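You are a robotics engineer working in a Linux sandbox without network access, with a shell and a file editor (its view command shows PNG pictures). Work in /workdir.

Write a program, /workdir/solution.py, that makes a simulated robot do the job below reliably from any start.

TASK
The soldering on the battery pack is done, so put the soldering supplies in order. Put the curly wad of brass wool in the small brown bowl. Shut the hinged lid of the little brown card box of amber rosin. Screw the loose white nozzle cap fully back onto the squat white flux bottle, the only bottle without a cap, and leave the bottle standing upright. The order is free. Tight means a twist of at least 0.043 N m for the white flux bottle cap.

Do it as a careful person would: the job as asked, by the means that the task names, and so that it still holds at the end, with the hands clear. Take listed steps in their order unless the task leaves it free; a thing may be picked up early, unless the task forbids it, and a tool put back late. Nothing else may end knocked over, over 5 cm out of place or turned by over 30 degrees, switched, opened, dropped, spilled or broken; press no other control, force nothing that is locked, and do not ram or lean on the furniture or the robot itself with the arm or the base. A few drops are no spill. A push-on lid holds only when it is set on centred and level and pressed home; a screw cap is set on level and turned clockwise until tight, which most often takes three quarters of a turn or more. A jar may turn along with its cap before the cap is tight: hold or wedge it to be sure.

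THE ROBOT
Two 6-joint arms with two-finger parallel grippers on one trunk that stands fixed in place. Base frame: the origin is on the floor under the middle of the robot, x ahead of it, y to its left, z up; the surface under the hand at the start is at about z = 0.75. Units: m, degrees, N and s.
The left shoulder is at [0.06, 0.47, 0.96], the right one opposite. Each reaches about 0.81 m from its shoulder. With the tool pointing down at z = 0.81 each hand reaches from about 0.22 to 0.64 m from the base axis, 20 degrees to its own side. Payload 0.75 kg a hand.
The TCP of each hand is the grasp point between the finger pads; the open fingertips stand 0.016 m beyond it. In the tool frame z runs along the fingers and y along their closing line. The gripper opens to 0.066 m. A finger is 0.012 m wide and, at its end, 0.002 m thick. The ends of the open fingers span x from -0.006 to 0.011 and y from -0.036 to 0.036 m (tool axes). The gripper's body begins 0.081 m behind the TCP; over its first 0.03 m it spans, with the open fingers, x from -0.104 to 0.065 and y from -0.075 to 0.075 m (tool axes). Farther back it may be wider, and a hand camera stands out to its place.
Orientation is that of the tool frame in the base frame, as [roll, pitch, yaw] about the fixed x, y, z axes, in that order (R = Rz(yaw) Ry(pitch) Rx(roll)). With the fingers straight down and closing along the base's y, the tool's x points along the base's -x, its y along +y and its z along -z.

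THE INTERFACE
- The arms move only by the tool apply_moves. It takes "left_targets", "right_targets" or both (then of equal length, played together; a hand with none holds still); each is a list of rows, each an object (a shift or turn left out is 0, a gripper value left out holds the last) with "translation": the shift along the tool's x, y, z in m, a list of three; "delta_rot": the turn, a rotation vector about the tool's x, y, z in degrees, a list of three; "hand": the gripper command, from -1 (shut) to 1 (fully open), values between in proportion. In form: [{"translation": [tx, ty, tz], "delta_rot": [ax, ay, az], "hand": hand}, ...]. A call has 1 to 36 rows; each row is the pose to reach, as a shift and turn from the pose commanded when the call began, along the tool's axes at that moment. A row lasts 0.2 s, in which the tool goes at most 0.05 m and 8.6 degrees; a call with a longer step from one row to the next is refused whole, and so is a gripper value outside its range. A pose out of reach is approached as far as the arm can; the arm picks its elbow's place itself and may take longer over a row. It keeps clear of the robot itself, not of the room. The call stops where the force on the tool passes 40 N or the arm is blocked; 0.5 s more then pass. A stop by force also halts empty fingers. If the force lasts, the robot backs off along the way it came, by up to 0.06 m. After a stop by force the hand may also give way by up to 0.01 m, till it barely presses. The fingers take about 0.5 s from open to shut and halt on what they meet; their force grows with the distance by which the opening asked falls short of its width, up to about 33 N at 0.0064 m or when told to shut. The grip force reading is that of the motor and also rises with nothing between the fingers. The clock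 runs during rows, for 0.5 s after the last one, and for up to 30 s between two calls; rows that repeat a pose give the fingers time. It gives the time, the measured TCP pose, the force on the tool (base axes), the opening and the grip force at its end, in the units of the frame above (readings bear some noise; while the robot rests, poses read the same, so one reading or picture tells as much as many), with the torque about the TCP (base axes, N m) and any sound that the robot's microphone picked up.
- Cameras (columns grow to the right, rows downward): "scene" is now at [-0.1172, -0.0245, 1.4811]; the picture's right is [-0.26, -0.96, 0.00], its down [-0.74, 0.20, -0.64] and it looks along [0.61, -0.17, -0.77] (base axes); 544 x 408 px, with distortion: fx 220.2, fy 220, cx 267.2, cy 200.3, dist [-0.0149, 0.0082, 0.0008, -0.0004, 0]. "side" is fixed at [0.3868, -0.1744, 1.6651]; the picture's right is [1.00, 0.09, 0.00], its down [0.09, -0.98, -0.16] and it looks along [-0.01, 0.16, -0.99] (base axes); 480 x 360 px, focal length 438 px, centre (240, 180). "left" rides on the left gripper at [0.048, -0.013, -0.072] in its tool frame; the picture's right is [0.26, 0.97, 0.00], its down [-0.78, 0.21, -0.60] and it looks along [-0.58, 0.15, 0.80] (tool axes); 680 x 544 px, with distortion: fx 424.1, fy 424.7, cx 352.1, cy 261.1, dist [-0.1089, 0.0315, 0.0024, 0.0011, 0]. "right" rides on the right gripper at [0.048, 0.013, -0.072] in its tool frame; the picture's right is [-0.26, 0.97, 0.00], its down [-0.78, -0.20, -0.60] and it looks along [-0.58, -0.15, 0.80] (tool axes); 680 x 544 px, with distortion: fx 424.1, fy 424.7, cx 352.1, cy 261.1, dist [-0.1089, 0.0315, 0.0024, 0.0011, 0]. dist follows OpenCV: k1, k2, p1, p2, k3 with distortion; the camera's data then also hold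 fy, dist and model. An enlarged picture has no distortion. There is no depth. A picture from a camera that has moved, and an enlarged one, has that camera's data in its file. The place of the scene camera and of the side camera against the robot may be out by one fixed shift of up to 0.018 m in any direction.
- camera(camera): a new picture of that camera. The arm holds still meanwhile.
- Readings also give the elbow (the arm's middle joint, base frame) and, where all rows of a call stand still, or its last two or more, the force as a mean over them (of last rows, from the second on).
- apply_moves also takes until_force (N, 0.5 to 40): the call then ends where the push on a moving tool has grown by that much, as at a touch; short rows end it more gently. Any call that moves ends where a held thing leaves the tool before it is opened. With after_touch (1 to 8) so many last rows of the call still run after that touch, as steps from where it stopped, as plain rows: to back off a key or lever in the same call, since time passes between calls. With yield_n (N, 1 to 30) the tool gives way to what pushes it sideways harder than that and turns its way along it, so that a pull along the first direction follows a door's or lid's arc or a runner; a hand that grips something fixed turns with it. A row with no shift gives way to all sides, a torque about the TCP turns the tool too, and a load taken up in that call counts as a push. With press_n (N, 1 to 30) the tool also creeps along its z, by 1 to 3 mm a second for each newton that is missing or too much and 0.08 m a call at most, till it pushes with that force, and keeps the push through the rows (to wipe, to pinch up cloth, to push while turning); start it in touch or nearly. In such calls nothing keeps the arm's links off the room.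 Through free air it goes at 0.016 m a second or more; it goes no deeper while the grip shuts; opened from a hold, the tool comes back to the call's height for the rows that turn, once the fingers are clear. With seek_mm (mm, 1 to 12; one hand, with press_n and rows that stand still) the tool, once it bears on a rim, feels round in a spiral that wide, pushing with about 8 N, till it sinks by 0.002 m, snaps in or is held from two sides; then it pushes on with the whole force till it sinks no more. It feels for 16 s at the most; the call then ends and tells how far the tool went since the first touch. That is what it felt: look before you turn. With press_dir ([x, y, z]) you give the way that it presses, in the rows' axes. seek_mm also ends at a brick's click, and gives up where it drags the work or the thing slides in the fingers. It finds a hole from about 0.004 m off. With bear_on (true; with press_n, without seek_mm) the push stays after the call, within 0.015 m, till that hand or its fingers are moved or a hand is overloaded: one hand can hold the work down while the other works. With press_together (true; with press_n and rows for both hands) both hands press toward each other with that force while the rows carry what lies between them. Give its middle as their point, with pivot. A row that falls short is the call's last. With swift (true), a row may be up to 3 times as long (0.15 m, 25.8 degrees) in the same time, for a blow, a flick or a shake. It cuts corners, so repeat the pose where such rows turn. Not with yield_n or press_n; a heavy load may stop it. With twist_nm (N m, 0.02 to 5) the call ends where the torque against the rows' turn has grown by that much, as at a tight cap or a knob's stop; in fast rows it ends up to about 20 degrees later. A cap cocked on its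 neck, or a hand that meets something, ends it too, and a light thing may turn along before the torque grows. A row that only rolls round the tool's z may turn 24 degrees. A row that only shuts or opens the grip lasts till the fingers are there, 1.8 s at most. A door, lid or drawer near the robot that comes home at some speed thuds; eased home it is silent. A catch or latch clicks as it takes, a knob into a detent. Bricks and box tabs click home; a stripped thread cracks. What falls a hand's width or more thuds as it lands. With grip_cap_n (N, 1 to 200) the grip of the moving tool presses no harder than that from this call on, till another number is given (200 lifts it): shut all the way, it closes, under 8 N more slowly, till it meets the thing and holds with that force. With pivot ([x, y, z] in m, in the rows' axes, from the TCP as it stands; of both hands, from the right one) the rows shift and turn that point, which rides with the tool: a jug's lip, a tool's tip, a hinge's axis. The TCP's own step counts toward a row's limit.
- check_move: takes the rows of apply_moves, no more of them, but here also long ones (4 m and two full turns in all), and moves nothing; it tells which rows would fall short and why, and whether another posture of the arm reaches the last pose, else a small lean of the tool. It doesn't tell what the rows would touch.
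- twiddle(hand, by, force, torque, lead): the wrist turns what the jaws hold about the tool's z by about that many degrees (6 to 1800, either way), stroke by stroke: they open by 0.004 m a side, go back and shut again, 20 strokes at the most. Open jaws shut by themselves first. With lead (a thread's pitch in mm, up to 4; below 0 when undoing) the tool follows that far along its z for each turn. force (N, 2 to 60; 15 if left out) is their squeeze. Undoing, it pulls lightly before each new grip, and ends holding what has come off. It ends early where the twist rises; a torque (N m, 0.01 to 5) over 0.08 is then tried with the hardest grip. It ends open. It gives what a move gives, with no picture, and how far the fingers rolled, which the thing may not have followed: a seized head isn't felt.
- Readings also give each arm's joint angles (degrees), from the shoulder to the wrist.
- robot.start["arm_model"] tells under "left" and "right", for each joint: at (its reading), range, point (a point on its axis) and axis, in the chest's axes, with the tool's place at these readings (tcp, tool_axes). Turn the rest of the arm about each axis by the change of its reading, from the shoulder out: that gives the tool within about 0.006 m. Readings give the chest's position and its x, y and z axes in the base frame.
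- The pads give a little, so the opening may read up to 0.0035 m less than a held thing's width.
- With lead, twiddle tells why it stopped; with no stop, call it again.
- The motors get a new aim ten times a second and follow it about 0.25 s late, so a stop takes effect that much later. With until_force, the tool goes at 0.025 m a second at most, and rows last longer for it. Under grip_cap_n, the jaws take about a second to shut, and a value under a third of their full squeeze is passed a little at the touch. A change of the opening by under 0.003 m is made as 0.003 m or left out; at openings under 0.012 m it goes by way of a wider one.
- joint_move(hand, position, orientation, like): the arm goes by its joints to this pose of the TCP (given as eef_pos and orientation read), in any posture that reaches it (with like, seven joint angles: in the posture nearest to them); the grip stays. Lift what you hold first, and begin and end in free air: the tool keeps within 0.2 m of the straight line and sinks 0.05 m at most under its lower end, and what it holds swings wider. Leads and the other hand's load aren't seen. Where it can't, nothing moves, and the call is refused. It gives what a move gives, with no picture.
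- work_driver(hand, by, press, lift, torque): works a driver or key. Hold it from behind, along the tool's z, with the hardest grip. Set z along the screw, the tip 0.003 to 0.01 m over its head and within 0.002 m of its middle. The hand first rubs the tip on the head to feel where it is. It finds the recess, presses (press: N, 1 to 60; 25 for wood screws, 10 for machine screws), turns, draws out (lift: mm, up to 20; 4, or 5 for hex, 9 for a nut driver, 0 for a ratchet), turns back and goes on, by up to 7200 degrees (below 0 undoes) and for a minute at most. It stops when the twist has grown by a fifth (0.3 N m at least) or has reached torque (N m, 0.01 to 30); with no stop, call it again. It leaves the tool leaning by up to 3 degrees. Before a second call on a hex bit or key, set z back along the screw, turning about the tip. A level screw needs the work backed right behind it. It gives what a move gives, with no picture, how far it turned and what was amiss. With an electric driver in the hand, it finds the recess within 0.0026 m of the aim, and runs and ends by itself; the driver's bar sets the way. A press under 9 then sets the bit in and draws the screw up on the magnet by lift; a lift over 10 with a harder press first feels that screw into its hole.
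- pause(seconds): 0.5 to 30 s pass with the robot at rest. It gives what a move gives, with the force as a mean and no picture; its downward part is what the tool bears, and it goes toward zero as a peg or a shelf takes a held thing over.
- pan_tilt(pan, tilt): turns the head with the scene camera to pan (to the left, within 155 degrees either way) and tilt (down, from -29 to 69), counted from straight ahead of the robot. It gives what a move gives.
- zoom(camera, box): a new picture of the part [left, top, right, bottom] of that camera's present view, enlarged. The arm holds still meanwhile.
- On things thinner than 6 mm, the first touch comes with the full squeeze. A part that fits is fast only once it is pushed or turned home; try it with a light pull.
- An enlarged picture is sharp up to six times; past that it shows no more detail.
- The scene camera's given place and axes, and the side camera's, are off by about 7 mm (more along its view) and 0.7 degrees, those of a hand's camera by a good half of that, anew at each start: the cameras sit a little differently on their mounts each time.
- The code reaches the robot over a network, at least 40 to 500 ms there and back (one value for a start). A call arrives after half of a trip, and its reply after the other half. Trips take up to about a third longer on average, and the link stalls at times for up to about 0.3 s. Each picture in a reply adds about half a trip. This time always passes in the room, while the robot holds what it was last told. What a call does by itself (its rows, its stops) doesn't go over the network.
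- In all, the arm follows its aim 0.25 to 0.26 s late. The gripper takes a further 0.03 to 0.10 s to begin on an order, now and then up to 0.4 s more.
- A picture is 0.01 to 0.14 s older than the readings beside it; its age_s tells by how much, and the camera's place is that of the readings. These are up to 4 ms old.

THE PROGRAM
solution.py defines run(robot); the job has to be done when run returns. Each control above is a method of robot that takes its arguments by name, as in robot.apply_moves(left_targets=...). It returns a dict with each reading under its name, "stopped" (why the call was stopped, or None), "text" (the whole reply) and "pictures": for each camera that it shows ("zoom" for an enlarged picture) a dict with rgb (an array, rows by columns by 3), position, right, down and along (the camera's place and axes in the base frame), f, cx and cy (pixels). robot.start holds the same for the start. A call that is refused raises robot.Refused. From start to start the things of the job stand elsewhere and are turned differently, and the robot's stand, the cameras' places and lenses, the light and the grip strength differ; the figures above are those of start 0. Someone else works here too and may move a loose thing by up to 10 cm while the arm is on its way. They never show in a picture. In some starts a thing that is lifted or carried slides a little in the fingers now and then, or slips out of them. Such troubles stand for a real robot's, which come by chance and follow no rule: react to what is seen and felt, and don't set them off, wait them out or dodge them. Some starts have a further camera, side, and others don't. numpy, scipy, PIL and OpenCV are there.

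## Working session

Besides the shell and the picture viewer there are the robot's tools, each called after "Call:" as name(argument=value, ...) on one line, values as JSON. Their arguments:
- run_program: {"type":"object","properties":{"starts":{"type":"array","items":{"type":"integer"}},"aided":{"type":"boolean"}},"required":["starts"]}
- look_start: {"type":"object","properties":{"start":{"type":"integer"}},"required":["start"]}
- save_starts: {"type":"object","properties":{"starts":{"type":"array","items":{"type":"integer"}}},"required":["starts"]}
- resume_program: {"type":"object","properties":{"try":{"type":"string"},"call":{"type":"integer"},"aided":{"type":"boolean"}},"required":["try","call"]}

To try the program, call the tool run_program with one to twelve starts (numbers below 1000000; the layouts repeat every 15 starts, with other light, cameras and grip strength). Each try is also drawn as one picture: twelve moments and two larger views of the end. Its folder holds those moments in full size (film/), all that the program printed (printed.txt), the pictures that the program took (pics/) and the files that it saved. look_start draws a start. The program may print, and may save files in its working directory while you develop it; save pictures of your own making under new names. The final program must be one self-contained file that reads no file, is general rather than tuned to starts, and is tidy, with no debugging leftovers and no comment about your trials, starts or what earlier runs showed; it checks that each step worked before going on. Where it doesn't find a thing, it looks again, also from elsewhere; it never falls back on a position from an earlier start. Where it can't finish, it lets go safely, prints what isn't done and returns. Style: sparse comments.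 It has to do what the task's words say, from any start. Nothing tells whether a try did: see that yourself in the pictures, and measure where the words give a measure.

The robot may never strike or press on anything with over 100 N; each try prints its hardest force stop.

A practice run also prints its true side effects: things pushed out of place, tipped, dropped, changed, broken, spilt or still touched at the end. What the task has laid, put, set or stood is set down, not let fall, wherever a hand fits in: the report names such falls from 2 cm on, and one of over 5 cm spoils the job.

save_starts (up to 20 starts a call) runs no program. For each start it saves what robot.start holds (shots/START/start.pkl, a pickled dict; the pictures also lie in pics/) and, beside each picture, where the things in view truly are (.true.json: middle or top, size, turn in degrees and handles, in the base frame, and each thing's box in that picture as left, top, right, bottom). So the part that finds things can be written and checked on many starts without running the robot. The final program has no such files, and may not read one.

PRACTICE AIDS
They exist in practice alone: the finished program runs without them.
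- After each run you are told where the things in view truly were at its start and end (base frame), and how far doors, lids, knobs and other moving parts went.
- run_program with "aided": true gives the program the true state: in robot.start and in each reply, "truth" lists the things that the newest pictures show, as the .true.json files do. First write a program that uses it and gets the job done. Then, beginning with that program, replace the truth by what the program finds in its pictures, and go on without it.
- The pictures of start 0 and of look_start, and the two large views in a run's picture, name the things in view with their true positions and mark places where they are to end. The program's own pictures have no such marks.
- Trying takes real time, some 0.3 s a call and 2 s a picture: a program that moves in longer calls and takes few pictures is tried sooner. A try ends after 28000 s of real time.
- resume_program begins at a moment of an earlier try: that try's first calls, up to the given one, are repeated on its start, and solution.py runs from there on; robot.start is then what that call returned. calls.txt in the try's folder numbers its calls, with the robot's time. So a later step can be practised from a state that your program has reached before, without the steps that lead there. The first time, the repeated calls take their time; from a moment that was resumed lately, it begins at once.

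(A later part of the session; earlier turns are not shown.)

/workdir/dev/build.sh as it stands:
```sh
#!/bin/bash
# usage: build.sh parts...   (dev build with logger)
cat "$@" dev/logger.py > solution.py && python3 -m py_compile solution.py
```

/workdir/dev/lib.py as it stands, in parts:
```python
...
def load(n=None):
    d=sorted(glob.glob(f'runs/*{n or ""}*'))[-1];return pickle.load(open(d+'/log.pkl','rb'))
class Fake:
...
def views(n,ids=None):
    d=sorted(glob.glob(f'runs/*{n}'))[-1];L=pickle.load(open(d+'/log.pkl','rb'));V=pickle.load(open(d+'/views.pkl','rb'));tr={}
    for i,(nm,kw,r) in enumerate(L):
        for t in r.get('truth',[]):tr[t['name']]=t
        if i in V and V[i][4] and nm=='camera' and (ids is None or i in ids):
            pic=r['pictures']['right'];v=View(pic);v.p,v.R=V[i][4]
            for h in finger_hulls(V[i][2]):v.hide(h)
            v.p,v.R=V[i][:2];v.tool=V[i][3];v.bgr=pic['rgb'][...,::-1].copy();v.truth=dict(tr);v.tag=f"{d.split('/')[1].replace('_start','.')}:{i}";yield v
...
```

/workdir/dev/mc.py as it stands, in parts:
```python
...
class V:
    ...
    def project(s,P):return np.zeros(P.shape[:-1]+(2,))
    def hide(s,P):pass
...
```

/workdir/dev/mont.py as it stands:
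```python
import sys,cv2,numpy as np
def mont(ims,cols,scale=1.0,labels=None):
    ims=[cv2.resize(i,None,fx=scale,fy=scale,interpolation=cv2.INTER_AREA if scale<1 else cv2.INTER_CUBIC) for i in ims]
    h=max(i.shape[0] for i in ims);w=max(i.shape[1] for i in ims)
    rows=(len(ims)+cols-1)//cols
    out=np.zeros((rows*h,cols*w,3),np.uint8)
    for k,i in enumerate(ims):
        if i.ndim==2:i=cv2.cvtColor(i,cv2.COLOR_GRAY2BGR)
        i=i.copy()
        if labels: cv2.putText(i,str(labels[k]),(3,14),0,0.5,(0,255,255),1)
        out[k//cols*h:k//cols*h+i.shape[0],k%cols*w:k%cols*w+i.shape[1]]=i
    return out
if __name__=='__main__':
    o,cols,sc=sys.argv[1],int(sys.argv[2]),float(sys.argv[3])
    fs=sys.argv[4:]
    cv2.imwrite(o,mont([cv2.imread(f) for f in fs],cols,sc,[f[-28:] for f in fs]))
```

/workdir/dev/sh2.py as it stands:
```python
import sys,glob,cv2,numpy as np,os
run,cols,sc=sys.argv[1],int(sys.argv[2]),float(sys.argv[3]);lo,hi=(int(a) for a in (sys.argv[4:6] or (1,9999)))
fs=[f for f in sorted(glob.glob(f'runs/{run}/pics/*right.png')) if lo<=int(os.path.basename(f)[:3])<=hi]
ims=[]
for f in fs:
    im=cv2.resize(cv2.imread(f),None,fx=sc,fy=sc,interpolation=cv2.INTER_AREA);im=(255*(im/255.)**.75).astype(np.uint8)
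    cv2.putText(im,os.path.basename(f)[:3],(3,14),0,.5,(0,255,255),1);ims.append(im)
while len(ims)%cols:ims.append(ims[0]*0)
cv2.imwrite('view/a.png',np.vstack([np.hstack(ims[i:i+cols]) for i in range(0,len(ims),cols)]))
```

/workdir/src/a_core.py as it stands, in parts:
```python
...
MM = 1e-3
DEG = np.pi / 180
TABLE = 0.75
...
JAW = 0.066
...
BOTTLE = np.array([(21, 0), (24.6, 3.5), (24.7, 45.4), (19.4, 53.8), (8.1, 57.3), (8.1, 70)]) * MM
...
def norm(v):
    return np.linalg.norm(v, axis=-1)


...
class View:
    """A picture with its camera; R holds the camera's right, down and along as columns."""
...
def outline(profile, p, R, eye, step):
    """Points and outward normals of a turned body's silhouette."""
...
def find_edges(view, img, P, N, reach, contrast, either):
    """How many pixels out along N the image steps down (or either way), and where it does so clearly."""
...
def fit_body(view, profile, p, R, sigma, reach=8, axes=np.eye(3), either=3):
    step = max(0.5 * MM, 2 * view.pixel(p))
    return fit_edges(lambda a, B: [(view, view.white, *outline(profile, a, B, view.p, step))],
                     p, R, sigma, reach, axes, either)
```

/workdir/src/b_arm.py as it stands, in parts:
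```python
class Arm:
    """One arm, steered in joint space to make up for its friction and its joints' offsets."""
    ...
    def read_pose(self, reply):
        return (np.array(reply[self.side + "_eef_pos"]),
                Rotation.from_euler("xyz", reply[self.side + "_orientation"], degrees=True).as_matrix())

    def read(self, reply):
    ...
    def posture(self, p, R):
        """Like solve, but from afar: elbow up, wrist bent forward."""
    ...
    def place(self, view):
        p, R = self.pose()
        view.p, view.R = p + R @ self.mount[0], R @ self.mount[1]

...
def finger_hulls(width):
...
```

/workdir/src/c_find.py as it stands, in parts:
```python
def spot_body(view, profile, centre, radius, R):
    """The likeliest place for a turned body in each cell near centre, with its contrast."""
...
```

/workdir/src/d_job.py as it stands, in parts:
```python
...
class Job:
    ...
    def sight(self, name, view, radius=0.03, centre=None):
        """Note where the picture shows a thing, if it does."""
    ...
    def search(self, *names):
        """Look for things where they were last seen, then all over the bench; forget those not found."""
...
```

View /workdir/view/a.png

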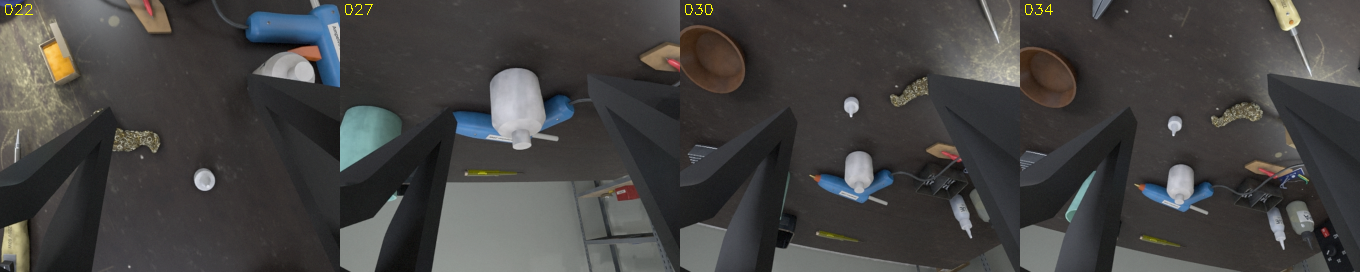

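```bash
cd /workdir && python3 dev/sh2.py 036_start226 4 0.5 119 172
```

```text
(no output)
```

View /workdir/view/a.png

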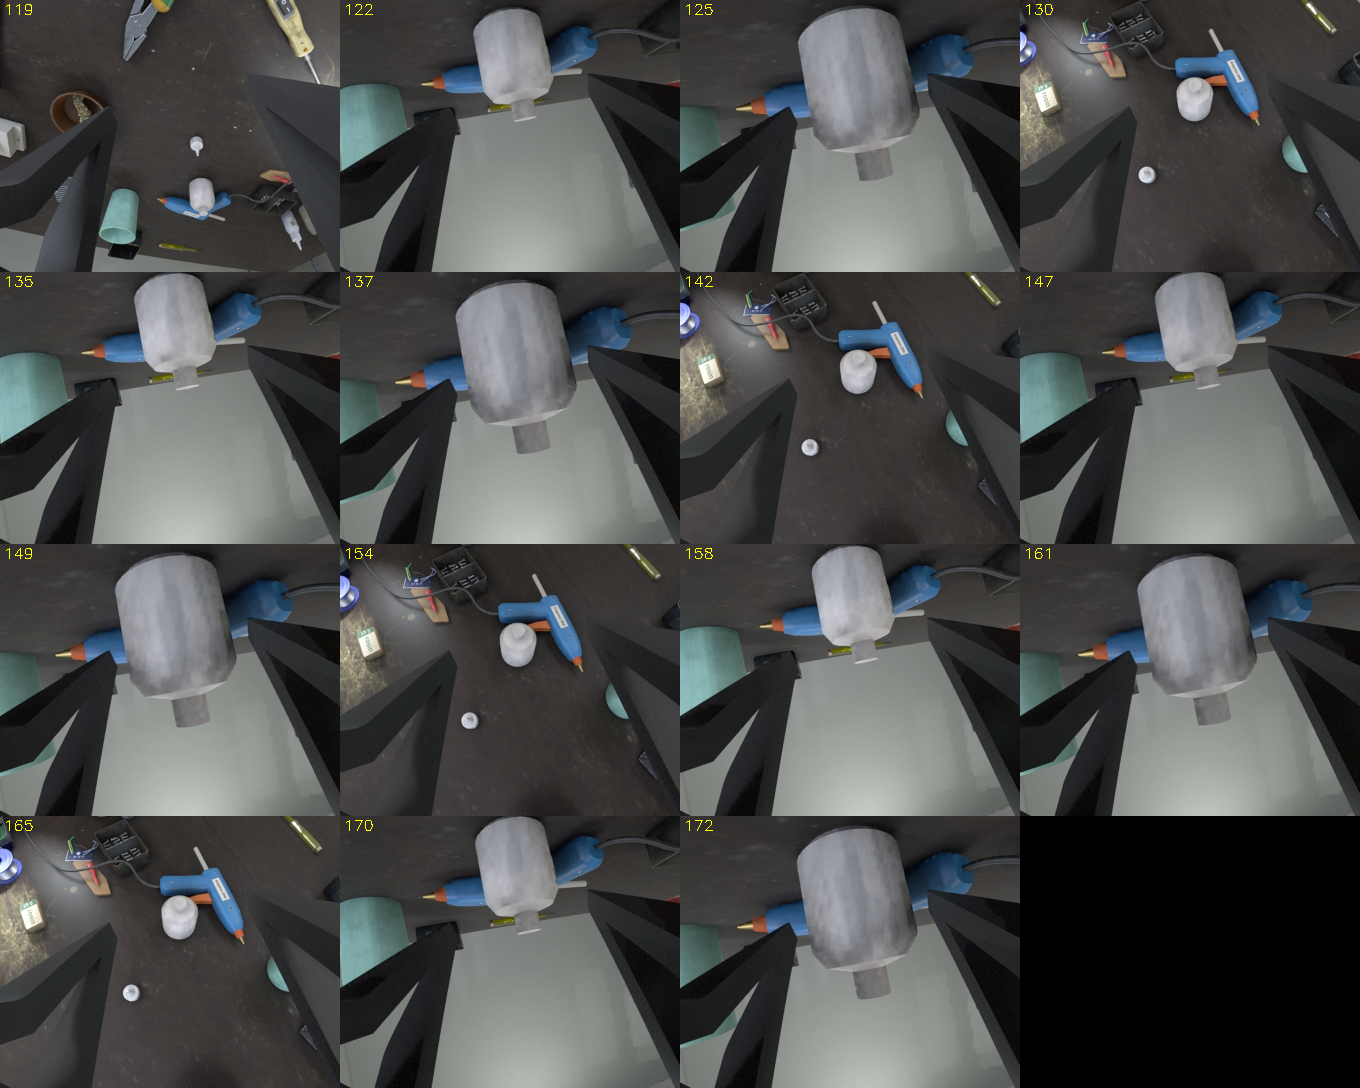

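```bash
cd /workdir && cat dev/lib.py dev/x_common.py dev/logger.py dev/f3.py; ls dev; ls -d runs/*/ | wc -l; ls runs/*/log.pkl | wc -l; nproc
```

```text
import pickle,sys,time,glob
sys.path.insert(0,'dev')
from mont import mont
for _f in sorted(glob.glob('src/*.py')): exec(compile(open(_f).read(),_f,'exec'))
np.set_printoptions(precision=2,suppress=True,linewidth=200)
def load(n=None):
    d=sorted(glob.glob(f'runs/*{n or ""}*'))[-1];return pickle.load(open(d+'/log.pkl','rb'))
class Fake:
    def __init__(s,L):s.start=L[0][2]
def pics(L,ids=None):
    o=[(i,list(r['pictures'].values())[0]['rgb'][...,::-1]) for i,(n,kw,r) in enumerate(L) if n in('camera','zoom') and 'pictures' in r and (ids is None or i in ids)]
    return [a[1] for a in o],[a[0] for a in o]
def views(n,ids=None):
    d=sorted(glob.glob(f'runs/*{n}'))[-1];L=pickle.load(open(d+'/log.pkl','rb'));V=pickle.load(open(d+'/views.pkl','rb'));tr={}
    for i,(nm,kw,r) in enumerate(L):
        for t in r.get('truth',[]):tr[t['name']]=t
        if i in V and V[i][4] and nm=='camera' and (ids is None or i in ids):
            pic=r['pictures']['right'];v=View(pic);v.p,v.R=V[i][4]
            for h in finger_hulls(V[i][2]):v.hide(h)
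            v.p,v.R=V[i][:2];v.tool=V[i][3];v.bgr=pic['rgb'][...,::-1].copy();v.truth=dict(tr);v.tag=f"{d.split('/')[1].replace('_start','.')}:{i}";yield v
def draw(v,P,col=(0,255,0)):
    for u in v.project(P):cv2.circle(v.bgr,tuple(np.clip(u+.5,-9,999).astype(int).tolist()),0,col,-1)
def crop(v,c,half,size=200):
    u=v.project(c);h=half/v.pixel(c);k=size/2/h
    return cv2.warpAffine(v.bgr,np.array([[k,0,size/2-k*u[0]],[0,k,size/2-k*u[1]]]),(size,size))
def runs(pat):return [d[5:] for d in sorted(glob.glob('runs/'+pat))]
dbg=lambda *a:None

_N={'bottle':'white flux bottle','cap':'white flux bottle cap','wool':'brass wool wad','bowl':'brown scrap bowl','box':'rosin box','lid':'rosin box lid'}
def T(n): 
    t=_REC.truth.get(_N.get(n,n))
    return t and [t[k] for k in ('centre','yaw','tilt','now') if k in t]
def st(arm,tag):
    r=arm.reply;s=arm.side
    dbg(tag,'p',arm.pose()[0]/MM,'q5',arm.q[5]/DEG,'lead',(arm.aim-arm.q)/DEG,'F',r[s+'_ft_force'],'Mz',r[s+'_moment'][2],'w',str(r[s+'_grip_width']),r[s+'_gripper_force'],r['stopped'] or '',
        *[l for l in r['text'].split('\n') if not l.startswith(('t:','left_','right_','chest','head','right joints'))])
def save(job):
    _pickle.dump(({k:v for k,v in job.arm.__dict__.items() if k not in('robot','reply')},{k:(v.__dict__ if isinstance(v,Fit) else v) for k,v in job.__dict__.items() if k not in('robot','arm')}),open(f'state{len(_REC.log)-1}.pkl','wb'));dbg('saved')
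def restore(robot):
    import base64
    a,j=_pickle.loads(base64.b64decode(_STATE));job=Job.__new__(Job);job.arm=Arm.__new__(Arm);job.arm.__dict__.update(a);job.robot=job.arm.robot=robot
    job.__dict__.update({k:(Fit(**v) if isinstance(v,dict) and 'support' in v else v) for k,v in j.items()});job.arm.read(robot.start if 'right_eef_pos' in robot.start else robot.pause(seconds=.5));return job
def ss(arm):
    r=arm.reply
    dbg(int(arm.q[5]/DEG),arm.pose()[0]/MM,'ld',(arm.aim-arm.q)[[1,2,5]]/DEG,'Fz',r['right_ft_force'][2],'Mz',r['right_moment'][2],T('cap'),T('bottle'),*[l for l in r['text'].split('\n') if not l.startswith(('t:','left_','right_','chest','head','right joints'))])


import pickle as _pickle
class _Rec:
    def __init__(s, robot):
        s._r = robot; s.start = robot.start; s.Refused = robot.Refused; s.log = []; s.truth = {}
        s._note('start', {}, robot.start)
    def _note(s, n, kw, rep):
        for t in rep.get('truth', []): s.truth[t['name']] = t
        s.log.append((n, kw, rep))
    def __getattr__(s, n):
        def f(**kw):
            try: rep = getattr(s._r, n)(**kw)
            except s.Refused as e:
                s.log.append((n, kw, {'refused': str(e)})); raise
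            s._note(n, kw, rep); return rep
        return f
_run = run
_OUT = []
def dbg(*a):
    _OUT.append(f'[{len(_REC.log)-1}] ' + ' '.join(np.array2string(np.asarray(x), precision=2, suppress_small=True, max_line_width=200) if isinstance(x, (np.ndarray, float)) else str(x) for x in a))
_VIEWS = {}
_look = Arm.look
def _look2(self):
    v = _look(self); _VIEWS[len(_REC.log)-1] = (v.p.copy(), v.R.copy(), self.width, self.pose(), self.mount); return v
Arm.look = _look2
_place = Arm.place
def _place2(self, v):
    _place(self, v); _VIEWS[len(_REC.log)-1] = (v.p.copy(), v.R.copy(), self.width, self.pose(), self.mount)
Arm.place = _place2
def run(robot):
    global _REC
    _REC = _Rec(robot)
    try: _run(_REC)
    except Exception:
        import traceback; print(traceback.format_exc()[-700:])
    finally:
        _pickle.dump(_VIEWS, open('views.pkl', 'wb')); _pickle.dump(_REC.log, open('log.pkl', 'wb')); open('dbg.txt', 'w').write('\n'.join(_OUT)+'\n')


FAR = 0.66
Job.needs_left = lambda self, p: p[1] > -0.06 and self.left.reach(p) < 0.725 and self.right.reach(p) > 0.62
ba0.py
ba1.py
base0.py
build.sh
c_find_old.py
cow.py
d_job_old.py
e1.py
e10.py
e2.py
e3.py
e4.py
e5.py
e6.py
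e7.py
e8.py
e9.py
ed.py
err1.pkl
err1.py
err2.py
f1.py
f2.py
f3.py
final.py
fing.pkl
fing0.py
fr0.py
fr1.py
g.sh
id1.py
id2.py
kin0.py
lamp.py
layouts.pkl
lib.py
logger.py
mc.py
mont.py
sh2.py
show.py
src_bak_025
state.py
state.sh
sum.py
t1.py
t10.py
t11.py
t12.py
t13.py
t14.py
t15.py
t2.py
t20.py
t21.py
t3.py
t4.py
t5.py
t6.py
t7.py
t8.py
t9.py
v0.py
vis0.py
x_common.py
142
104
2
```

```bash
cd /workdir && cat > dev/f4.py <<'E'


_letgo = Job.let_go
def _letgo2(self):
    _letgo(self)
    if len(_REC.log) > 100: raise KeyError('enough')
Job.let_go = _letgo2
E
dev/build.sh src/*.py dev/x_common.py dev/f4.py; cat dev/t21.py | head -40; cat dev/mc.py
```

```text
exec(open('dev/lib.py').read())
L=load('028_start141');job=Job(Fake(L));arm=job.arm
print(arm.limits.T/DEG)
for height in (.034,.042):
  for rho in (.73,.74,.75,.76):
    p=level(arm.shoulder,TABLE)+rho*unit([.54,.42,0]);job.at={'bottle':p};back=.07-height+.02
    def grasp(R,behind=0.,above=0.):return p+height*Z-R@(PAD+behind*Z)+above*Z,R
    res=[]
    for tilt,swing in product(range(45,67,3),(-15,-10,-5,0,5,10,15)):
        R=arm.facing(p,tilt,swing,0);res.append((round(job.strain([grasp(R,back),grasp(R),grasp(R,above=.02)],JAW,['bottle']),1),tilt,swing))
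    print(height,rho,[tuple(map(float,r)) for r in sorted(res)[:3]])
    c,t,s=min(res);R=arm.facing(p,t,s)
    for g in (grasp(R,back),grasp(R)):print('   ',arm.posture(*g)/DEG)
# kinematic Monte Carlo of the planning only
import os
os.environ['OMP_NUM_THREADS']=os.environ['OPENBLAS_NUM_THREADS']='1'
exec(open('dev/lib.py').read())
import traceback,multiprocessing as mp,collections
cv2.setNumThreads(1)
st=ss=save=dbg;T=lambda n:None
LAY=pickle.load(open('dev/layouts.pkl','rb'))
STATES=[]
for d in sorted(glob.glob('runs/028*')+glob.glob('runs/030*')):
    fs=sorted(glob.glob(d+'/state*.pkl'),key=lambda f:int(f.split('state')[1][:-4]));STATES.append(pickle.load(open(fs[1],'rb'))[0])
START=pickle.load(open('shots/10/start.pkl','rb'))
CL={};CLOSE={}
LAMP=[0,9,'']
NM={'bottle':'white flux bottle','cap':'white flux bottle cap','wool':'brass wool wad','bowl':'brown scrap bowl','box':'rosin box'}
class Rb:
    class Refused(Exception):pass
class V:
    white=np.zeros((8,8),np.float32)
    def project(s,P):return np.zeros(P.shape[:-1]+(2,))
    def hide(s,P):pass
class FA(Arm):
    def track(s,path,width=None,**o):
        if width is not None:s.width=width
        for q in path:
            if (q<s.limits[:,0]).any() or (q>s.limits[:,1]).any():return 'LIMIT %s'%(q/DEG).round()
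            s.q=s.aim=q;s.minel=min(s.minel,q[2])
            p,R=s.pose();P=np.vstack([*hand_points(.066,s.mirror),[(0,0,-.12),(0,0,-.16),(0,0,-.2)]])@R.T+p;d=norm(P-LAMP[0]).min()
            if p[2]<.87:
                for part,H in zip(('finger','body'),hand_points(s.width,s.mirror)):
                    H=H@R.T+p
                    for n,o in CL.items():
                        g=np.hypot(rectdist(H,o),np.maximum(H[:,2]-o['centre'][2]-o['size'][2]/2,0)).min()
                        if g<.008:
                            k=(n,part,'>'.join(f.name for f in traceback.extract_stack() if f.name in('take_wool','take','carry_low','put','sweep_lid','seat_cap')));CLOSE[k]=min(CLOSE.get(k,9),int(g*1e3))
            if d<LAMP[1]:LAMP[1:]=d,s.side+'>'.join(f.name for f in traceback.extract_stack()[-6:-2])
    def play(s,*a,**k):pass
    def jump(s,q):s.q=q;s.adrift=False
    def settle(s,p,R,*a):s.q=s.solve(p,R)
    def grip(s,w,force=200):s.width=w or s.size
    def look(s):
        v=V();s.place(v);return v
def rectdist(P,o):
    R=turn(o['yaw']*DEG*Z);d=abs((P-o['centre'])@R)[...,:2]-np.array(o['size'][:2])/2
    return norm(np.maximum(d,0))
class FJ(Job):
    def sight(s,name,view,radius=0.03,centre=None):
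        if name=='box' and s.shut or name=='cap' and s.on:return False
        s.at[name]=s.tr['bottle' if name=='capped bottle' else name].copy()
        if name=='box':s.box=Fit(s.at[name],np.eye(3))
        if name=='wool':
            P=grid(.05,MM).reshape(-1,3);d=np.linspace(WOOL[:-1],WOOL[1:],5).reshape(-1,3)
            s.curls=P[(norm(P[:,None,:2]-d[:,:2])<d[:,2]).any(1)]@turn(s.wy*Z).T
        return True
    def clasp(s,name,*a):s.arm.size=GRIP[name][1];return Job.clasp(s,name,*a)
    def check_hold(s):return 1
    def release(s,w):
        n=s.held;Job.release(s,w)
        if n=='capped bottle':s.on=True
        else:s.tr[n]=s.at[n].copy();s.moves.append(n)
    def wool_in_bowl(s):s.watch(s.at['bowl'],.24,0);return norm(s.tr['wool']-s.tr['bowl'])<.01
    def sweep_lid(s):Job.sweep_lid(s);s.shut=True;return True
    def screw_cap(s):s.arm.q=s.arm.q.copy();s.arm.q[5]=2.6;return s.on
    def cap_height(s):s.watch(s.tr['bottle']+.05*Z,.2,55);return HOME
label_shown=lambda *a:True
def one(seed,who=None):
    global free_room
    rg=np.random.default_rng(seed);lay=LAY[seed%15]
    if os.environ.get('STAND'):
        S=eval(os.environ['STAND']);d=level(np.array(S[seed//15%len(S)])/100+(.45,.07)-lay['rosin box']['centre'][:2])
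        lay={n:{**o,'centre':o['centre']+d} for n,o in lay.items() if 'centre' in o}
    LAMP[:]=lay['work lamp head']['centre'],9,''
    j=FJ.__new__(FJ);j.robot=Rb;j.arm=FA.__new__(FA);j.arm.__dict__.update(pickle.loads(pickle.dumps(STATES[rg.integers(len(STATES))])));j.arm.minel=9;j.arm.mirror=1;j.right=j.arm
    Rb.start=START;j.left=FA(Rb,'left');j.left.minel=9;j.left.mount=(j.arm.mount[0]*(1,-1,1),j.arm.mount[1]);j.arm=j.left
    j.at,j.axis,j.curls,j.box,j.held,j.hold,j.lags,j.shut,j.on,j.moves={},{},None,None,None,None,[],False,False,[]
    j.tr={k:level(lay[n]['centre'],TABLE) for k,n in NM.items()};j.wy=rg.uniform(0,6.3)
    if os.environ.get('JIT'):
        for k in('wool','bowl','bottle'):
            for _ in range(99):
                p=j.tr[k]+level(rg.uniform(-.025,.025,2))
                if all(norm(p-j.tr[o])>BULK[k][0][0]+BULK[o][0][0]+.008 for o in NM if o!=k):j.tr[k]=p;break
    clutter=[o for n,o in lay.items() if o.get('size') and 'centre' in o and 'yaw' in o and n not in NM.values()]
    CL.clear();CLOSE.clear();CL.update({o['name']:o for o in clutter if o['name']!='soldering iron' and .2<o['centre'][0]<.8 and -.6<o['centre'][1]<.35})
    ir=lay['soldering iron'];u=heading(ir['yaw']*DEG)
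    CL['iron handle']={'centre':ir['centre']+.04*u,'size':(.118,.022,.02),'yaw':ir['yaw']};CL['iron tip']={'centre':ir['centre']-.058*u,'size':(.082,.006,.006),'yaw':ir['yaw']}
    CL['switch']={'centre':np.array(lay['iron switch']['centre']),'size':(.02,.012,.006),'yaw':ir['yaw']}
    who=who or rg.choice(os.environ.get('WHO','none wool wool bottle bottle cap bowl box').split())
    if who!='none':
        for _ in range(99):
            p=j.tr[who]+heading(rg.uniform(0,6.3))*rg.uniform(.04,.1);r=BULK[who][0][0]
            if all(rectdist(p,o)>(.024 if who=='wool' else r+.005) for o in clutter) and all(norm(p-j.tr[o])>r+BULK[o][0][0]+.01 for o in NM if o!=who):j.tr[who]=p;break
    def free_room(view,c,r):
        P=grid(r,2*MM)+level(c,TABLE);return P,np.min([rectdist(P,o) for o in clutter],0)
    for k in('cap','bottle'):j.sight(k,None)
    t0={k:(v[:2]/MM).round().astype(int).tolist() for k,v in j.tr.items()};log=[]
    todo=[j.stow_wool,j.shut_box,j.cap_bottle]
    for _,step,_ in product(range(int(os.environ.get('RN',1))),list(todo),range(2)):
        if step in todo:
            try:j.use(j.right);step();todo.remove(step)
            except Trouble as e:
                log.append('>'.join(f.name for f in traceback.extract_tb(e.__traceback__)[1:-1])+':'+str(e)[:70]);j.let_go()
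    return seed,who,t0,log,[s.__name__ for s in todo],j.moves,min(j.left.minel,j.right.minel)/DEG,tuple(LAMP[1:]),dict(CLOSE)
if __name__=='__main__':
    with mp.Pool(int(os.environ.get('NP',os.cpu_count()))) as p:res=p.map(one,range(int(sys.argv[1]),int(sys.argv[2])),1)
    for seed,who,t0,log,todo,mv,el,la,cl in res:
        if cl:print(seed,who,t0.get(who),cl)
        if log:print(seed,t0['box'],who,t0.get(who),dict(collections.Counter(log)),'FAIL '+str(todo) if todo else '')
    print(sorted((round(float(r[7][0]),3),r[7][1]) for r in res)[:4])
    print(len(res),'troubled',sum(bool(r[3]) for r in res),'failed',sum(bool(r[4]) for r in res),'moves',np.mean([len(r[5]) for r in res]),'elbow',np.percentile([r[6] for r in res],[0,5,50]))
```

Call:
run_program(starts=[226], aided=true)

```text
start 226: the program ran to its end; ended at 300 s after 203 calls; force stops 0; side effects: none; picture: runs/037_start226/film.png
truly, at the start (base frame, m): brass wool wad middle [0.482, -0.034, 0.758], turned 9.0 degrees; brown scrap bowl middle [0.54, -0.311, 0.764], turned 156.0 degrees; rosin box lid middle [0.469, 0.07, 0.779], turned to 110.0 degrees (shut 0.0, open 140.0); white flux bottle middle [0.555, -0.043, 0.785], turned 172.0 degrees; red balance wire middle [0.281, 0.131, 0.798]; white balance wire middle [0.272, 0.115, 0.797]; yellow balance wire middle [0.278, 0.14, 0.795]; bare battery pack middle [0.297, 0.124, 0.773], turned -106.0 degrees; work lamp head middle [0.512, 0.243, 0.919], turned to -0.0 degrees (shut -35.0, open 35.0); grey power lead middle [0.359, 0.191, 0.779]; red power lead middle [0.225, 0.112, 0.79]; solder wire middle [0.413, 0.192, 0.78]; solder spool middle [0.425, 0.19, 0.763], turned -90.0 degrees; rosin box middle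 [0.45, 0.07, 0.757], turned -90.0 degrees; pink wire offcut middle [0.371, 0.2, 0.751]; steel tweezers middle [0.287, 0.251, 0.754], turned -69.0 degrees
truly, at the end (base frame, m): brass wool wad middle [0.535, -0.305, 0.77], turned -25.0 degrees; brown scrap bowl middle [0.54, -0.307, 0.764], turned 157.0 degrees; rosin box lid middle [0.448, 0.069, 0.765], turned to -0.0 degrees (shut 0.0, open 140.0); white flux bottle middle [0.438, -0.136, 0.785], turned 29.0 degrees; work lamp head middle [0.512, 0.243, 0.919], turned to -0.0 degrees (shut -35.0, open 35.0); red balance wire middle [0.281, 0.131, 0.798]; yellow balance wire middle [0.278, 0.14, 0.795]; white balance wire middle [0.272, 0.115, 0.797]; grey power lead middle [0.359, 0.191, 0.779]; pliers handle middle [0.324, -0.273, 0.758], turned to 0.0 degrees (shut 0.0, open 32.0); tweezers leg middle [0.287, 0.237, 0.754], turned to -0.0 degrees (shut 0.0, open 5.0); steel tweezers middle [0.287, 0.251, 0.754], turned -69.0 degrees; combination pliers middle [0.352, -0.251, 0.758], turned -90.0 degrees; red power lead middle [0.225, 0.112, 0.79]; white flux bottle cap middle [0.438, -0.136, 0.827], turned -113.0 degrees; solder wire middle [0.413, 0.192, 0.78]
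truly, parts that move: rosin box lid turns from 0 (shut) to 140 (open) degrees: 110 at the start, -0 to 110 on the way, -0 at the end; work lamp head turns from -35 (shut) to 35 (open) degrees: -0 at the start, -0 to -0 on the way, -0 at the end; tweezers leg turns from 0 (shut) to 5 (open) degrees: -0 at the start, -0 to -0 on the way, -0 at the end; iron switch turns from -12 (shut) to 12 (open) degrees: -12 at the start, -12 to -12 on the way, -12 at the end; pliers handle turns from 0 (shut) to 32 (open) degrees: 0 at the start, 0 to 0 on the way, 0 at the end; glue gun trigger turns from 0 (shut) to 20 (open) degrees: -0 at the start, -0 to -0 on the way, -0 at the end
```

```bash
cd /workdir && grep -n "sight bottle\|mount\|STEP" runs/037_start226/dbg.txt | head -20 | cut -c1-200; cat runs/036_start226/pics/125_right.json; cat dev/cow.py
```

```text
1:[0] STEP stow_wool
2:[10] mount right 0.99 [-1.41  1.06 -0.34] [-0.43  0.07  0.39]
7:[14] sight bottle 0.22 [555.39 -43.   750.  ] [55.39 57.  ] [[0.555, -0.043, 0.785], 172.0, 0]
10:[18] sight bottle 0.06 [566.   -48.18 750.  ] [10.61 -5.18] [[0.555, -0.043, 0.785], 172.0, 0]
13:[22] sight bottle 0.06 [563.83 -46.94 750.  ] [-2.17  1.24] [[0.555, -0.043, 0.785], 172.0, 0]
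18:[25] sight bottle 0.22 [558.09 -43.5  750.  ] [13.12 66.09] [[0.555, -0.043, 0.785], 172.0, 0]
45:[51] STEP shut_box
50:[55] sight bottle 0.22 [558.17 -44.85 750.  ] [14.61 69.85] [[0.555, -0.043, 0.785], 172.0, 0]
66:[76] STEP cap_bottle
71:[79] sight bottle 0.22 [558.37 -44.76 750.  ] [15.31 71.84] [[0.555, -0.043, 0.785], 172.0, 0]
76:[85] sight bottle 0.03 [561.35 -49.05 750.  ] [ 2.98 -4.29] [[0.555, -0.043, 0.785], 172.0, 0]
78:[87] sight bottle 0.03 [563.53 -47.58 750.  ] [2.18 1.48] [[0.555, -0.043, 0.785], 172.0, 0]
81:[89] sight bottle 0.03 [564.52 -46.96 750.  ] [0.99 0.62] [[0.555, -0.043, 0.785], 172.0, 0]
87:[99] sight bottle 0.03 [ 449.8  -135.08  750.  ] [-2.3  0.7] [[0.444, -0.133, 0.785], 142.0, 0]
115:[142] sight bottle 0.03 [ 452.18 -135.12  750.  ] [ 2.38 -0.04] [[0.444, -0.133, 0.785], 142.0, 0]
117:[144] sight bottle 0.03 [ 452.52 -134.6   750.  ] [0.34 0.52] [[0.444, -0.133, 0.785], 142.0, 0]
{"position": [0.5495, -0.071, 0.8024], "right": [-0.3034, 0.9506, 0.066], "down": [0.0354, -0.0579, 0.9976], "along": [0.9522, 0.3049, -0.0161], "f": 424.1, "cx": 352.1, "cy": 261.1, "fy": 424.7, "dist": [-0.1089, 0.0315, 0.0024, 0.0011, 0], "model": "radial", "age_s": 0.04}import pickle,glob,sys,re,numpy as np
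for d in sorted(sum((glob.glob('runs/'+a) for a in sys.argv[1:]),[])):
    try:L=pickle.load(open(d+'/log.pkl','rb'))
    except Exception: continue
    last={};o=[];held=-1
    for i,(n,kw,r) in enumerate(L):
        if r.get('right_gripper_force',0)>8 and .004<r.get('right_grip_width',0):held=i
        for t in r.get('truth',[]):
            if 'centre' not in t or not any(k in t['name'] for k in('white flux','wool','scrap bowl','rosin')):continue
            c=np.array(t['centre']);nm=t['name']
            if nm in last and np.linalg.norm((c-last[nm][1])[:2])>.025 and (last[nm][0]>held or not any(k in nm for k in('flux','wool'))):o.append(f'[{last[nm][0]}-{i}] {nm} {last[nm][1][:2]}->{c[:2]}')
            last[nm]=(i,c)
    if o:print(d[5:],*o)
```

```bash
cd /workdir && cat > dev/t30.py <<'E'
exec(open('dev/lib.py').read())
import json,os
T=lambda n:None
def replay(lo=12,hi=9999):
    L=load('037_start226');V=pickle.load(open('runs/037_start226/views.pkl','rb'))
    job=Job(Fake(L));arm=job.arm=job.right;arm.mount=V[max(V)][4];nom=Arm(Fake(L),'right')
    i=max(V);r=L[i][2] if L[i][0]=='camera' else None
    v=View(r['pictures']['right']);p,R=arm.read_pose(r);eye,axes=(v.p-p)@R,R.T@v.R
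    for f in sorted(glob.glob('runs/036_start226/pics/*right.png')):
        n=int(os.path.basename(f).split('_')[0])
        if not lo<=n<=hi:continue
        pic=json.load(open(f[:-3]+'json'));pic['rgb']=cv2.imread(f)[...,::-1];v=View(pic)
        R=v.R@axes.T;arm.q=nom.posture(v.p-R@eye,R)
        v.p,v.R=arm.mount
        for h in finger_hulls(JAW):v.hide(h)
        arm.place(v);v.bgr=cv2.imread(f);yield n,v,job
if __name__=='__main__':
  for n,v,job in replay(12,int(sys.argv[1])):
    if 40<n<110:continue
    c=job.at.get('bottle',np.array([.6,-.05,TABLE]));t=time.time()
    a=job.sight('bottle',v,.03,c);b=a or job.sight('bottle',v,.13,c)
    print(n,a,b,job.at['bottle']/MM,'dist',round(norm(v.p-c),3),round(time.time()-t,1))
E
python3 dev/t30.py 260
```

```text
Traceback (most recent call last):
  File "/workdir/dev/t30.py", line 18, in <module>
    for n,v,job in replay(12,int(sys.argv[1])):
                   ~~~~~~^^^^^^^^^^^^^^^^^^^^^
  File "/workdir/dev/t30.py", line 8, in replay
    v=View(r['pictures']['right']);p,R=arm.read_pose(r);eye,axes=(v.p-p)@R,R.T@v.R
                                       ~~~~~~~~~~~~~^^^
  File "src/b_arm.py", line 32, in read_pose
    return (np.array(reply[self.side + "_eef_pos"]),
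                     ~~~~~^^^^^^^^^^^^^^^^^^^^^^^^
KeyError: 'right_eef_pos'
```

```bash
cd /workdir && sed -i "s/p,R=arm.read_pose(r);/p,R=arm.read_pose(L[i-1][2]);/" dev/t30.py && python3 dev/t30.py 260
```

```text
17 True True [552.82 -39.68 750.  ] dist 0.401 0.1
22 False True [651.58 -61.24 750.  ] dist 0.233 0.4
27 True True [655.23 -63.35 750.  ] dist 0.218 0.3
30 True True [651.21 -62.32 750.  ] dist 0.404 0.2
34 True True [651.96 -61.58 750.  ] dist 0.43 0.2
38 False False [651.96 -61.58 750.  ] dist 0.222 0.1
111 False False [651.96 -61.58 750.  ] dist 0.318 0.0
115 True True [651.25 -61.79 750.  ] dist 0.408 0.1
119 True True [653.06 -60.8  750.  ] dist 0.467 0.1
122 True True [661.87 -65.47 750.  ] dist 0.163 0.3
125 False False [661.87 -65.47 750.  ] dist 0.113 0.3
130 True True [655.43 -59.02 750.  ] dist 0.329 0.1
135 True True [659.31 -64.02 750.  ] dist 0.164 0.2
137 False False [659.31 -64.02 750.  ] dist 0.113 0.3
142 True True [655.71 -61.11 750.  ] dist 0.329 0.1
147 True True [658.31 -63.58 750.  ] dist 0.164 0.2
149 False False [658.31 -63.58 750.  ] dist 0.112 0.3
154 True True [656.62 -61.63 750.  ] dist 0.328 0.1
158 True True [657.44 -63.38 750.  ] dist 0.164 0.2
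161 False False [657.44 -63.38 750.  ] dist 0.113 0.2
165 True True [656.52 -62.63 750.  ] dist 0.329 0.1
170 True True [657.17 -62.78 750.  ] dist 0.164 0.2
172 False False [657.17 -62.78 750.  ] dist 0.112 0.2
177 True True [656.94 -62.66 750.  ] dist 0.329 0.1
182 True True [657.06 -62.7  750.  ] dist 0.165 0.2
184 False False [657.06 -62.7  750.  ] dist 0.113 0.2
189 True True [657.11 -63.28 750.  ] dist 0.33 0.1
197 True True [655.53 -59.02 750.  ] dist 0.41 0.1
201 True True [655.98 -59.22 750.  ] dist 0.468 0.1
204 True True [657.17 -63.89 750.  ] dist 0.166 0.2
206 False False [657.17 -63.89 750.  ] dist 0.113 0.2
211 True True [655.75 -62.77 750.  ] dist 0.329 0.1
215 True True [656.87 -63.38 750.  ] dist 0.164 0.2
217 False False [656.87 -63.38 750.  ] dist 0.113 0.2
222 True True [655.89 -63.12 750.  ] dist 0.329 0.1
226 True True [656.34 -63.3  750.  ] dist 0.165 0.2
228 False False [656.34 -63.3  750.  ] dist 0.112 0.3
233 True True [656.33 -63.33 750.  ] dist 0.329 0.1
237 True True [656.36 -63.15 750.  ] dist 0.165 0.2
239 False False [656.36 -63.15 750.  ] dist 0.112 0.4
244 True True [656.72 -63.5  750.  ] dist 0.328 0.1
248 True True [656.09 -62.71 750.  ] dist 0.164 0.3
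250 False False [656.09 -62.71 750.  ] dist 0.112 0.4
255 True True [656.36 -63.56 750.  ] dist 0.329 0.1
259 True True [656.22 -62.79 750.  ] dist 0.164 0.2
```

```bash
cd /workdir && cat > dev/t31.py <<'E'
__name__='x';exec(open('dev/t30.py').read())
ims=[];keep=[]
for n,v,job in replay(12,260):
    if 40<n<110:continue
    c=job.at.get('bottle',np.array([.6,-.05,TABLE]))
    a=job.sight('bottle',v,.03,c) or job.sight('bottle',v,.13,c)
    if n>120 and norm(v.p-c)<.2:keep.append((n,v.__dict__,c))
    if not a and n>120:
        pl=sorted(spot_body(v,BOTTLE,c,.03,np.eye(3)),key=lambda f:-f[0])[:2]
        sigma=np.r_[.02,.02,2*MM,1.2*DEG,1.2*DEG,.01]
        fs=[fit_body(v,BOTTLE,pl[0][1],np.eye(3),sigma,25,either=e) for e in(3,25)]
        print(n,[(round(s,2),(p-c)[:2]/MM) for s,p in pl],[(round(f.score,2),round(f.shown,2),(f.p-c)/MM) for f in fs])
        if len(ims)<2:
            f=fs[len(ims)];P,N=outline(BOTTLE,f.p,f.R,v.p,.5*MM);o,ok=find_edges(v,v.white,P,N,2,9,True);g=ok&(abs(o)<.8)
            for sel,col in((g,(0,255,0)),(~ok,(0,0,255)),(ok&~g,(0,255,255))):
                for u in v.project(P[sel]):cv2.circle(v.bgr,tuple((u+.5).astype(int).tolist()),1,col,-1)
            ims.append(v.bgr)
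pickle.dump(keep,open('dev/close226.pkl','wb'))
cv2.imwrite('view/a.png',np.hstack(ims))
E
python3 dev/t31.py
```

```text
125 [(np.float64(0.42), array([ 0.  , -6.17])), (np.float64(0.25), array([-40.  ,   6.17]))] [(np.float64(0.66), np.float64(1.0), array([-2.68,  0.81, -0.67])), (np.float64(0.68), np.float64(1.0), array([-2.41,  0.86, -0.77]))]
137 [(np.float64(0.38), array([6.18, 0.  ])), (np.float64(0.27), array([-27.65, -18.52]))] [(np.float64(0.66), np.float64(1.0), array([-1.13,  0.18, -0.46])), (np.float64(0.68), np.float64(1.0), array([-0.87,  0.22, -0.56]))]
149 [(np.float64(0.41), array([6.18, 0.  ])), (np.float64(0.26), array([-27.65, -18.52]))] [(np.float64(0.67), np.float64(1.0), array([-0.65,  0.49, -0.16])), (np.float64(0.7), np.float64(1.0), array([-0.34,  0.53, -0.27]))]
161 [(np.float64(0.41), array([6.18, 0.  ])), (np.float64(0.25), array([-27.65, -18.52]))] [(np.float64(0.69), np.float64(1.0), array([-0.41,  0.35, -0.42])), (np.float64(0.7), np.float64(1.0), array([-0.14,  0.39, -0.51]))]
172 [(np.float64(0.4), array([6.18, 0.  ])), (np.float64(0.24), array([-27.65, -18.52]))] [(np.float64(0.66), np.float64(1.0), array([-0.04,  0.18, -0.1 ])), (np.float64(0.69), np.float64(1.0), array([ 0.19,  0.21, -0.18]))]
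184 [(np.float64(0.43), array([6.18, 0.  ])), (np.float64(0.25), array([-27.65, -18.52]))] [(np.float64(0.66), np.float64(1.0), array([0.01, 0.17, 0.1 ])), (np.float64(0.68), np.float64(1.0), array([0.28, 0.22, 0.01]))]
206 [(np.float64(0.4), array([6.18, 0.  ])), (np.float64(0.23), array([-27.65, -18.52]))] [(np.float64(0.66), np.float64(1.0), array([-0.59,  0.23,  0.36])), (np.float64(0.7), np.float64(1.0), array([-0.38,  0.27,  0.27]))]
217 [(np.float64(0.41), array([6.18, 0.  ])), (np.float64(0.24), array([ -6.18, -27.65]))] [(np.float64(0.69), np.float64(1.0), array([-0.02,  0.02,  0.34])), (np.float64(0.69), np.float64(1.0), array([0.21, 0.06, 0.26]))]
228 [(np.float64(0.4), array([6.18, 0.  ])), (np.float64(0.26), array([-27.65, -18.52]))] [(np.float64(0.64), np.float64(1.0), array([-0.  ,  0.41,  0.3 ])), (np.float64(0.64), np.float64(1.0), array([0.32, 0.46, 0.16]))]
239 [(np.float64(0.43), array([6.18, 0.  ])), (np.float64(0.26), array([ -6.18, -27.65]))] [(np.float64(0.66), np.float64(1.0), array([0.01, 0.37, 0.51])), (np.float64(0.69), np.float64(1.0), array([0.25, 0.41, 0.42]))]
250 [(np.float64(0.4), array([6.18, 0.  ])), (np.float64(0.25), array([-27.65, -18.52]))] [(np.float64(0.63), np.float64(1.0), array([ 0.03, -0.2 ,  0.6 ])), (np.float64(0.64), np.float64(1.0), array([ 0.46, -0.12,  0.42]))]
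```

View /workdir/view/a.png

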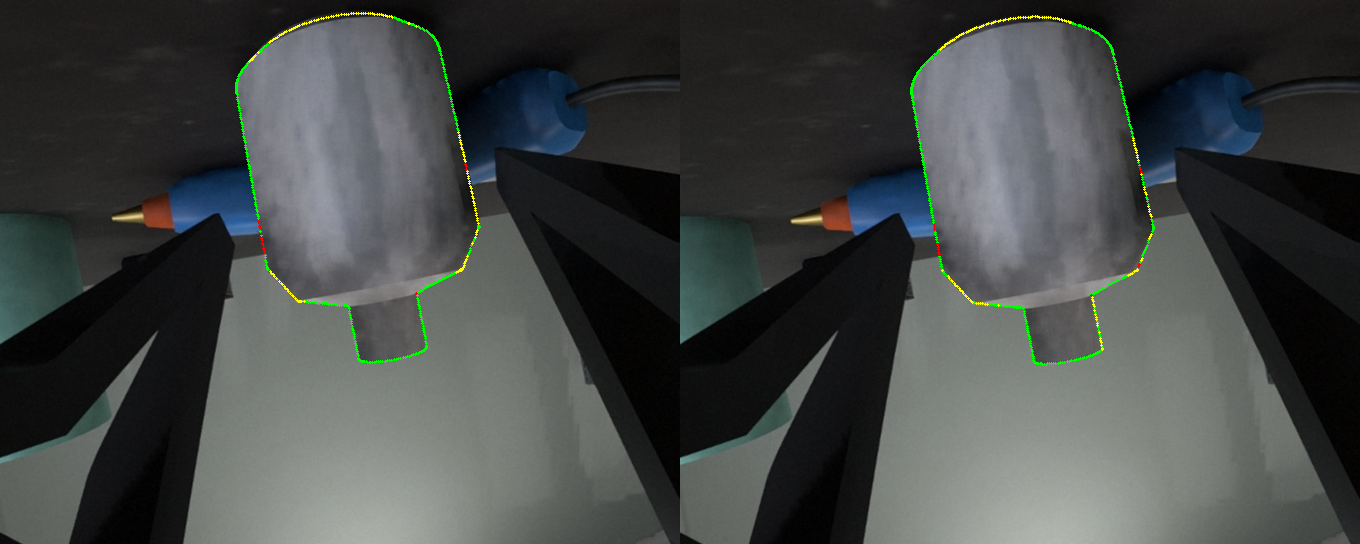

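```bash
cd /workdir && python3 - <<'E'
import glob,re,numpy as np,collections
S=collections.defaultdict(list);F=collections.defaultdict(list)
for f in sorted(glob.glob('runs/02[4-9]*/dbg.txt')+glob.glob('runs/03*/dbg.txt')):
    b=None
    for l in open(f):
        w=l.split()
        if len(w)<3:continue
        if w[1]=='body':b=float(w[2])
        if w[1]=='hold':
            m=re.search(r'\] ([\d.]+) (\[\[|None)',l)
            if m:S['hold'].append((float(m[1]),f[5:-8]+w[0]))
        if w[1]=='mount':S['mount'].append((float(w[3] if w[2] in('left','right') else w[2]),f[5:-8]+w[0]))
        m=re.match(r'\[\d+\] sight ([a-z ]+) ([\d.]+) (False)?',l)
        if m:
            k=(m[1],m[2])
            if m[3]:F[k].append(f[5:-8].replace('_start','.')+w[0])
            elif b is not None:S[k].append((b,f[5:-8].replace('_start','.')+w[0]))
            b=None
for k in sorted(S,key=str):print(k,len(S[k]),np.percentile([a for a,_ in S[k]],[0,1,5,50]).round(2),sorted(S[k])[:4])
for k in sorted(F):print('FAIL',k,len(F[k]),F[k][:8])
E
```

```text
('bottle', '0.03') 301 [0.71 0.74 0.77 0.99] [(0.71, '035.174[121]'), (0.72, '028.145[98]'), (0.72, '035.161[108]'), (0.74, '035.161[111]')]
('bottle', '0.06') 114 [0.9  0.97 0.99 1.  ] [(0.9, '035.161[80]'), (0.97, '035.179[76]'), (0.98, '035.175[108]'), (0.99, '033.160[22]')]
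('bottle', '0.22') 247 [0.98 0.99 1.   1.  ] [(0.98, '030.147[23]'), (0.98, '035.174[141]'), (0.99, '027.125[121]'), (0.99, '028.137[50]')]
('cap', '0.03') 298 [0.71 0.86 0.95 1.  ] [(0.71, '027.120[622]'), (0.71, '027.120[624]'), (0.74, '030.148[115]'), (0.86, '030.148[123]')]
('cap', '0.05') 4 [1. 1. 1. 1.] [(1.0, '027.120[451]'), (1.0, '027.120[617]'), (1.0, '027.122[336]'), (1.0, '027.125[381]')]
('cap', '0.22') 235 [0.7  0.7  0.72 1.  ] [(0.7, '026.122[142]'), (0.7, '026.122[156]'), (0.7, '026.122[325]'), (0.7, '026.122[404]')]
('capped bottle', '0.03') 138 [0.79 0.83 0.89 0.97] [(0.79, '032.204[203]'), (0.82, '028.146[180]'), (0.84, '028.146[178]'), (0.84, '032.204[197]')]
hold 141 [0.62 0.69 0.8  0.95] [(0.62, '035_start174[126]'), (0.64, '035_start161[116]'), (0.76, '028_start145[103]'), (0.78, '028_start136[92]')]
mount 18 [0.98 0.98 0.99 1.  ] [(0.98, '033_start170[10]'), (0.99, '033_start160[80]'), (0.99, '033_start173[10]'), (0.99, '035_start161[10]')]
FAIL ('bottle', '0.03') 1 ['033.173[135]']
FAIL ('bottle', '0.13') 1 ['033.173[135]']
FAIL ('bottle', '0.22') 7 ['026.122[375]', '026.125[136]', '026.125[190]', '026.125[213]', '026.125[267]', '027.120[480]', '035.174[137]']
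FAIL ('box', '0.1') 36 ['028.135[75]', '028.136[75]', '028.137[71]', '028.138[75]', '028.139[71]', '028.140[75]', '028.141[73]', '028.142[72]']
FAIL ('box', '0.22') 81 ['028.135[54]', '028.135[57]', '028.136[54]', '028.136[57]', '028.137[50]', '028.137[53]', '028.138[54]', '028.138[57]']
FAIL ('cap', '0.03') 20 ['026.122[131]', '026.122[145]', '026.122[159]', '026.122[173]', '026.122[187]', '026.122[201]', '026.122[286]', '026.122[300]']
FAIL ('cap', '0.05') 10 ['026.120[282]', '027.120[297]', '027.120[327]', '027.120[353]', '027.120[589]', '027.122[281]', '027.122[307]', '027.125[219]']
FAIL ('cap', '0.13') 20 ['026.122[131]', '026.122[145]', '026.122[159]', '026.122[173]', '026.122[187]', '026.122[201]', '026.122[286]', '026.122[300]']
FAIL ('cap', '0.22') 683 ['025.120[120]', '025.120[123]', '025.120[126]', '025.120[130]', '025.120[134]', '025.120[138]', '025.120[141]', '025.120[145]']
FAIL ('fallen cap', '0.03') 33 ['026.120[226]', '026.120[238]', '026.120[250]', '026.120[257]', '026.120[294]', '026.120[307]', '026.120[320]', '026.120[333]']
FAIL ('fallen cap', '0.13') 33 ['026.120[226]', '026.120[238]', '026.120[250]', '026.120[257]', '026.120[294]', '026.120[307]', '026.120[320]', '026.120[333]']
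FAIL ('fallen cap', '0.22') 11 ['026.120[193]', '026.120[197]', '026.120[201]', '026.120[205]', '026.120[208]', '026.120[212]', '026.120[215]', '026.120[229]']
FAIL ('lying cap', '0.03') 70 ['025.120[195]', '025.120[202]', '025.120[209]', '025.120[216]', '025.120[223]', '025.120[230]', '025.120[311]', '025.120[317]']
FAIL ('lying cap', '0.13') 70 ['025.120[195]', '025.120[202]', '025.120[209]', '025.120[216]', '025.120[223]', '025.120[230]', '025.120[311]', '025.120[317]']
FAIL ('lying cap', '0.22') 127 ['025.134[186]', '025.134[200]', '025.134[204]', '025.134[207]', '025.134[211]', '025.134[221]', '025.134[224]', '025.134[227]']
FAIL ('wool', '0.03') 1 ['029.139[36]']
FAIL ('wool', '0.13') 1 ['029.139[36]']
FAIL ('wool', '0.22') 34 ['025.120[22]', '026.120[22]', '026.125[22]', '027.120[22]', '027.125[22]', '028.135[23]', '028.136[23]', '028.138[23]']
```

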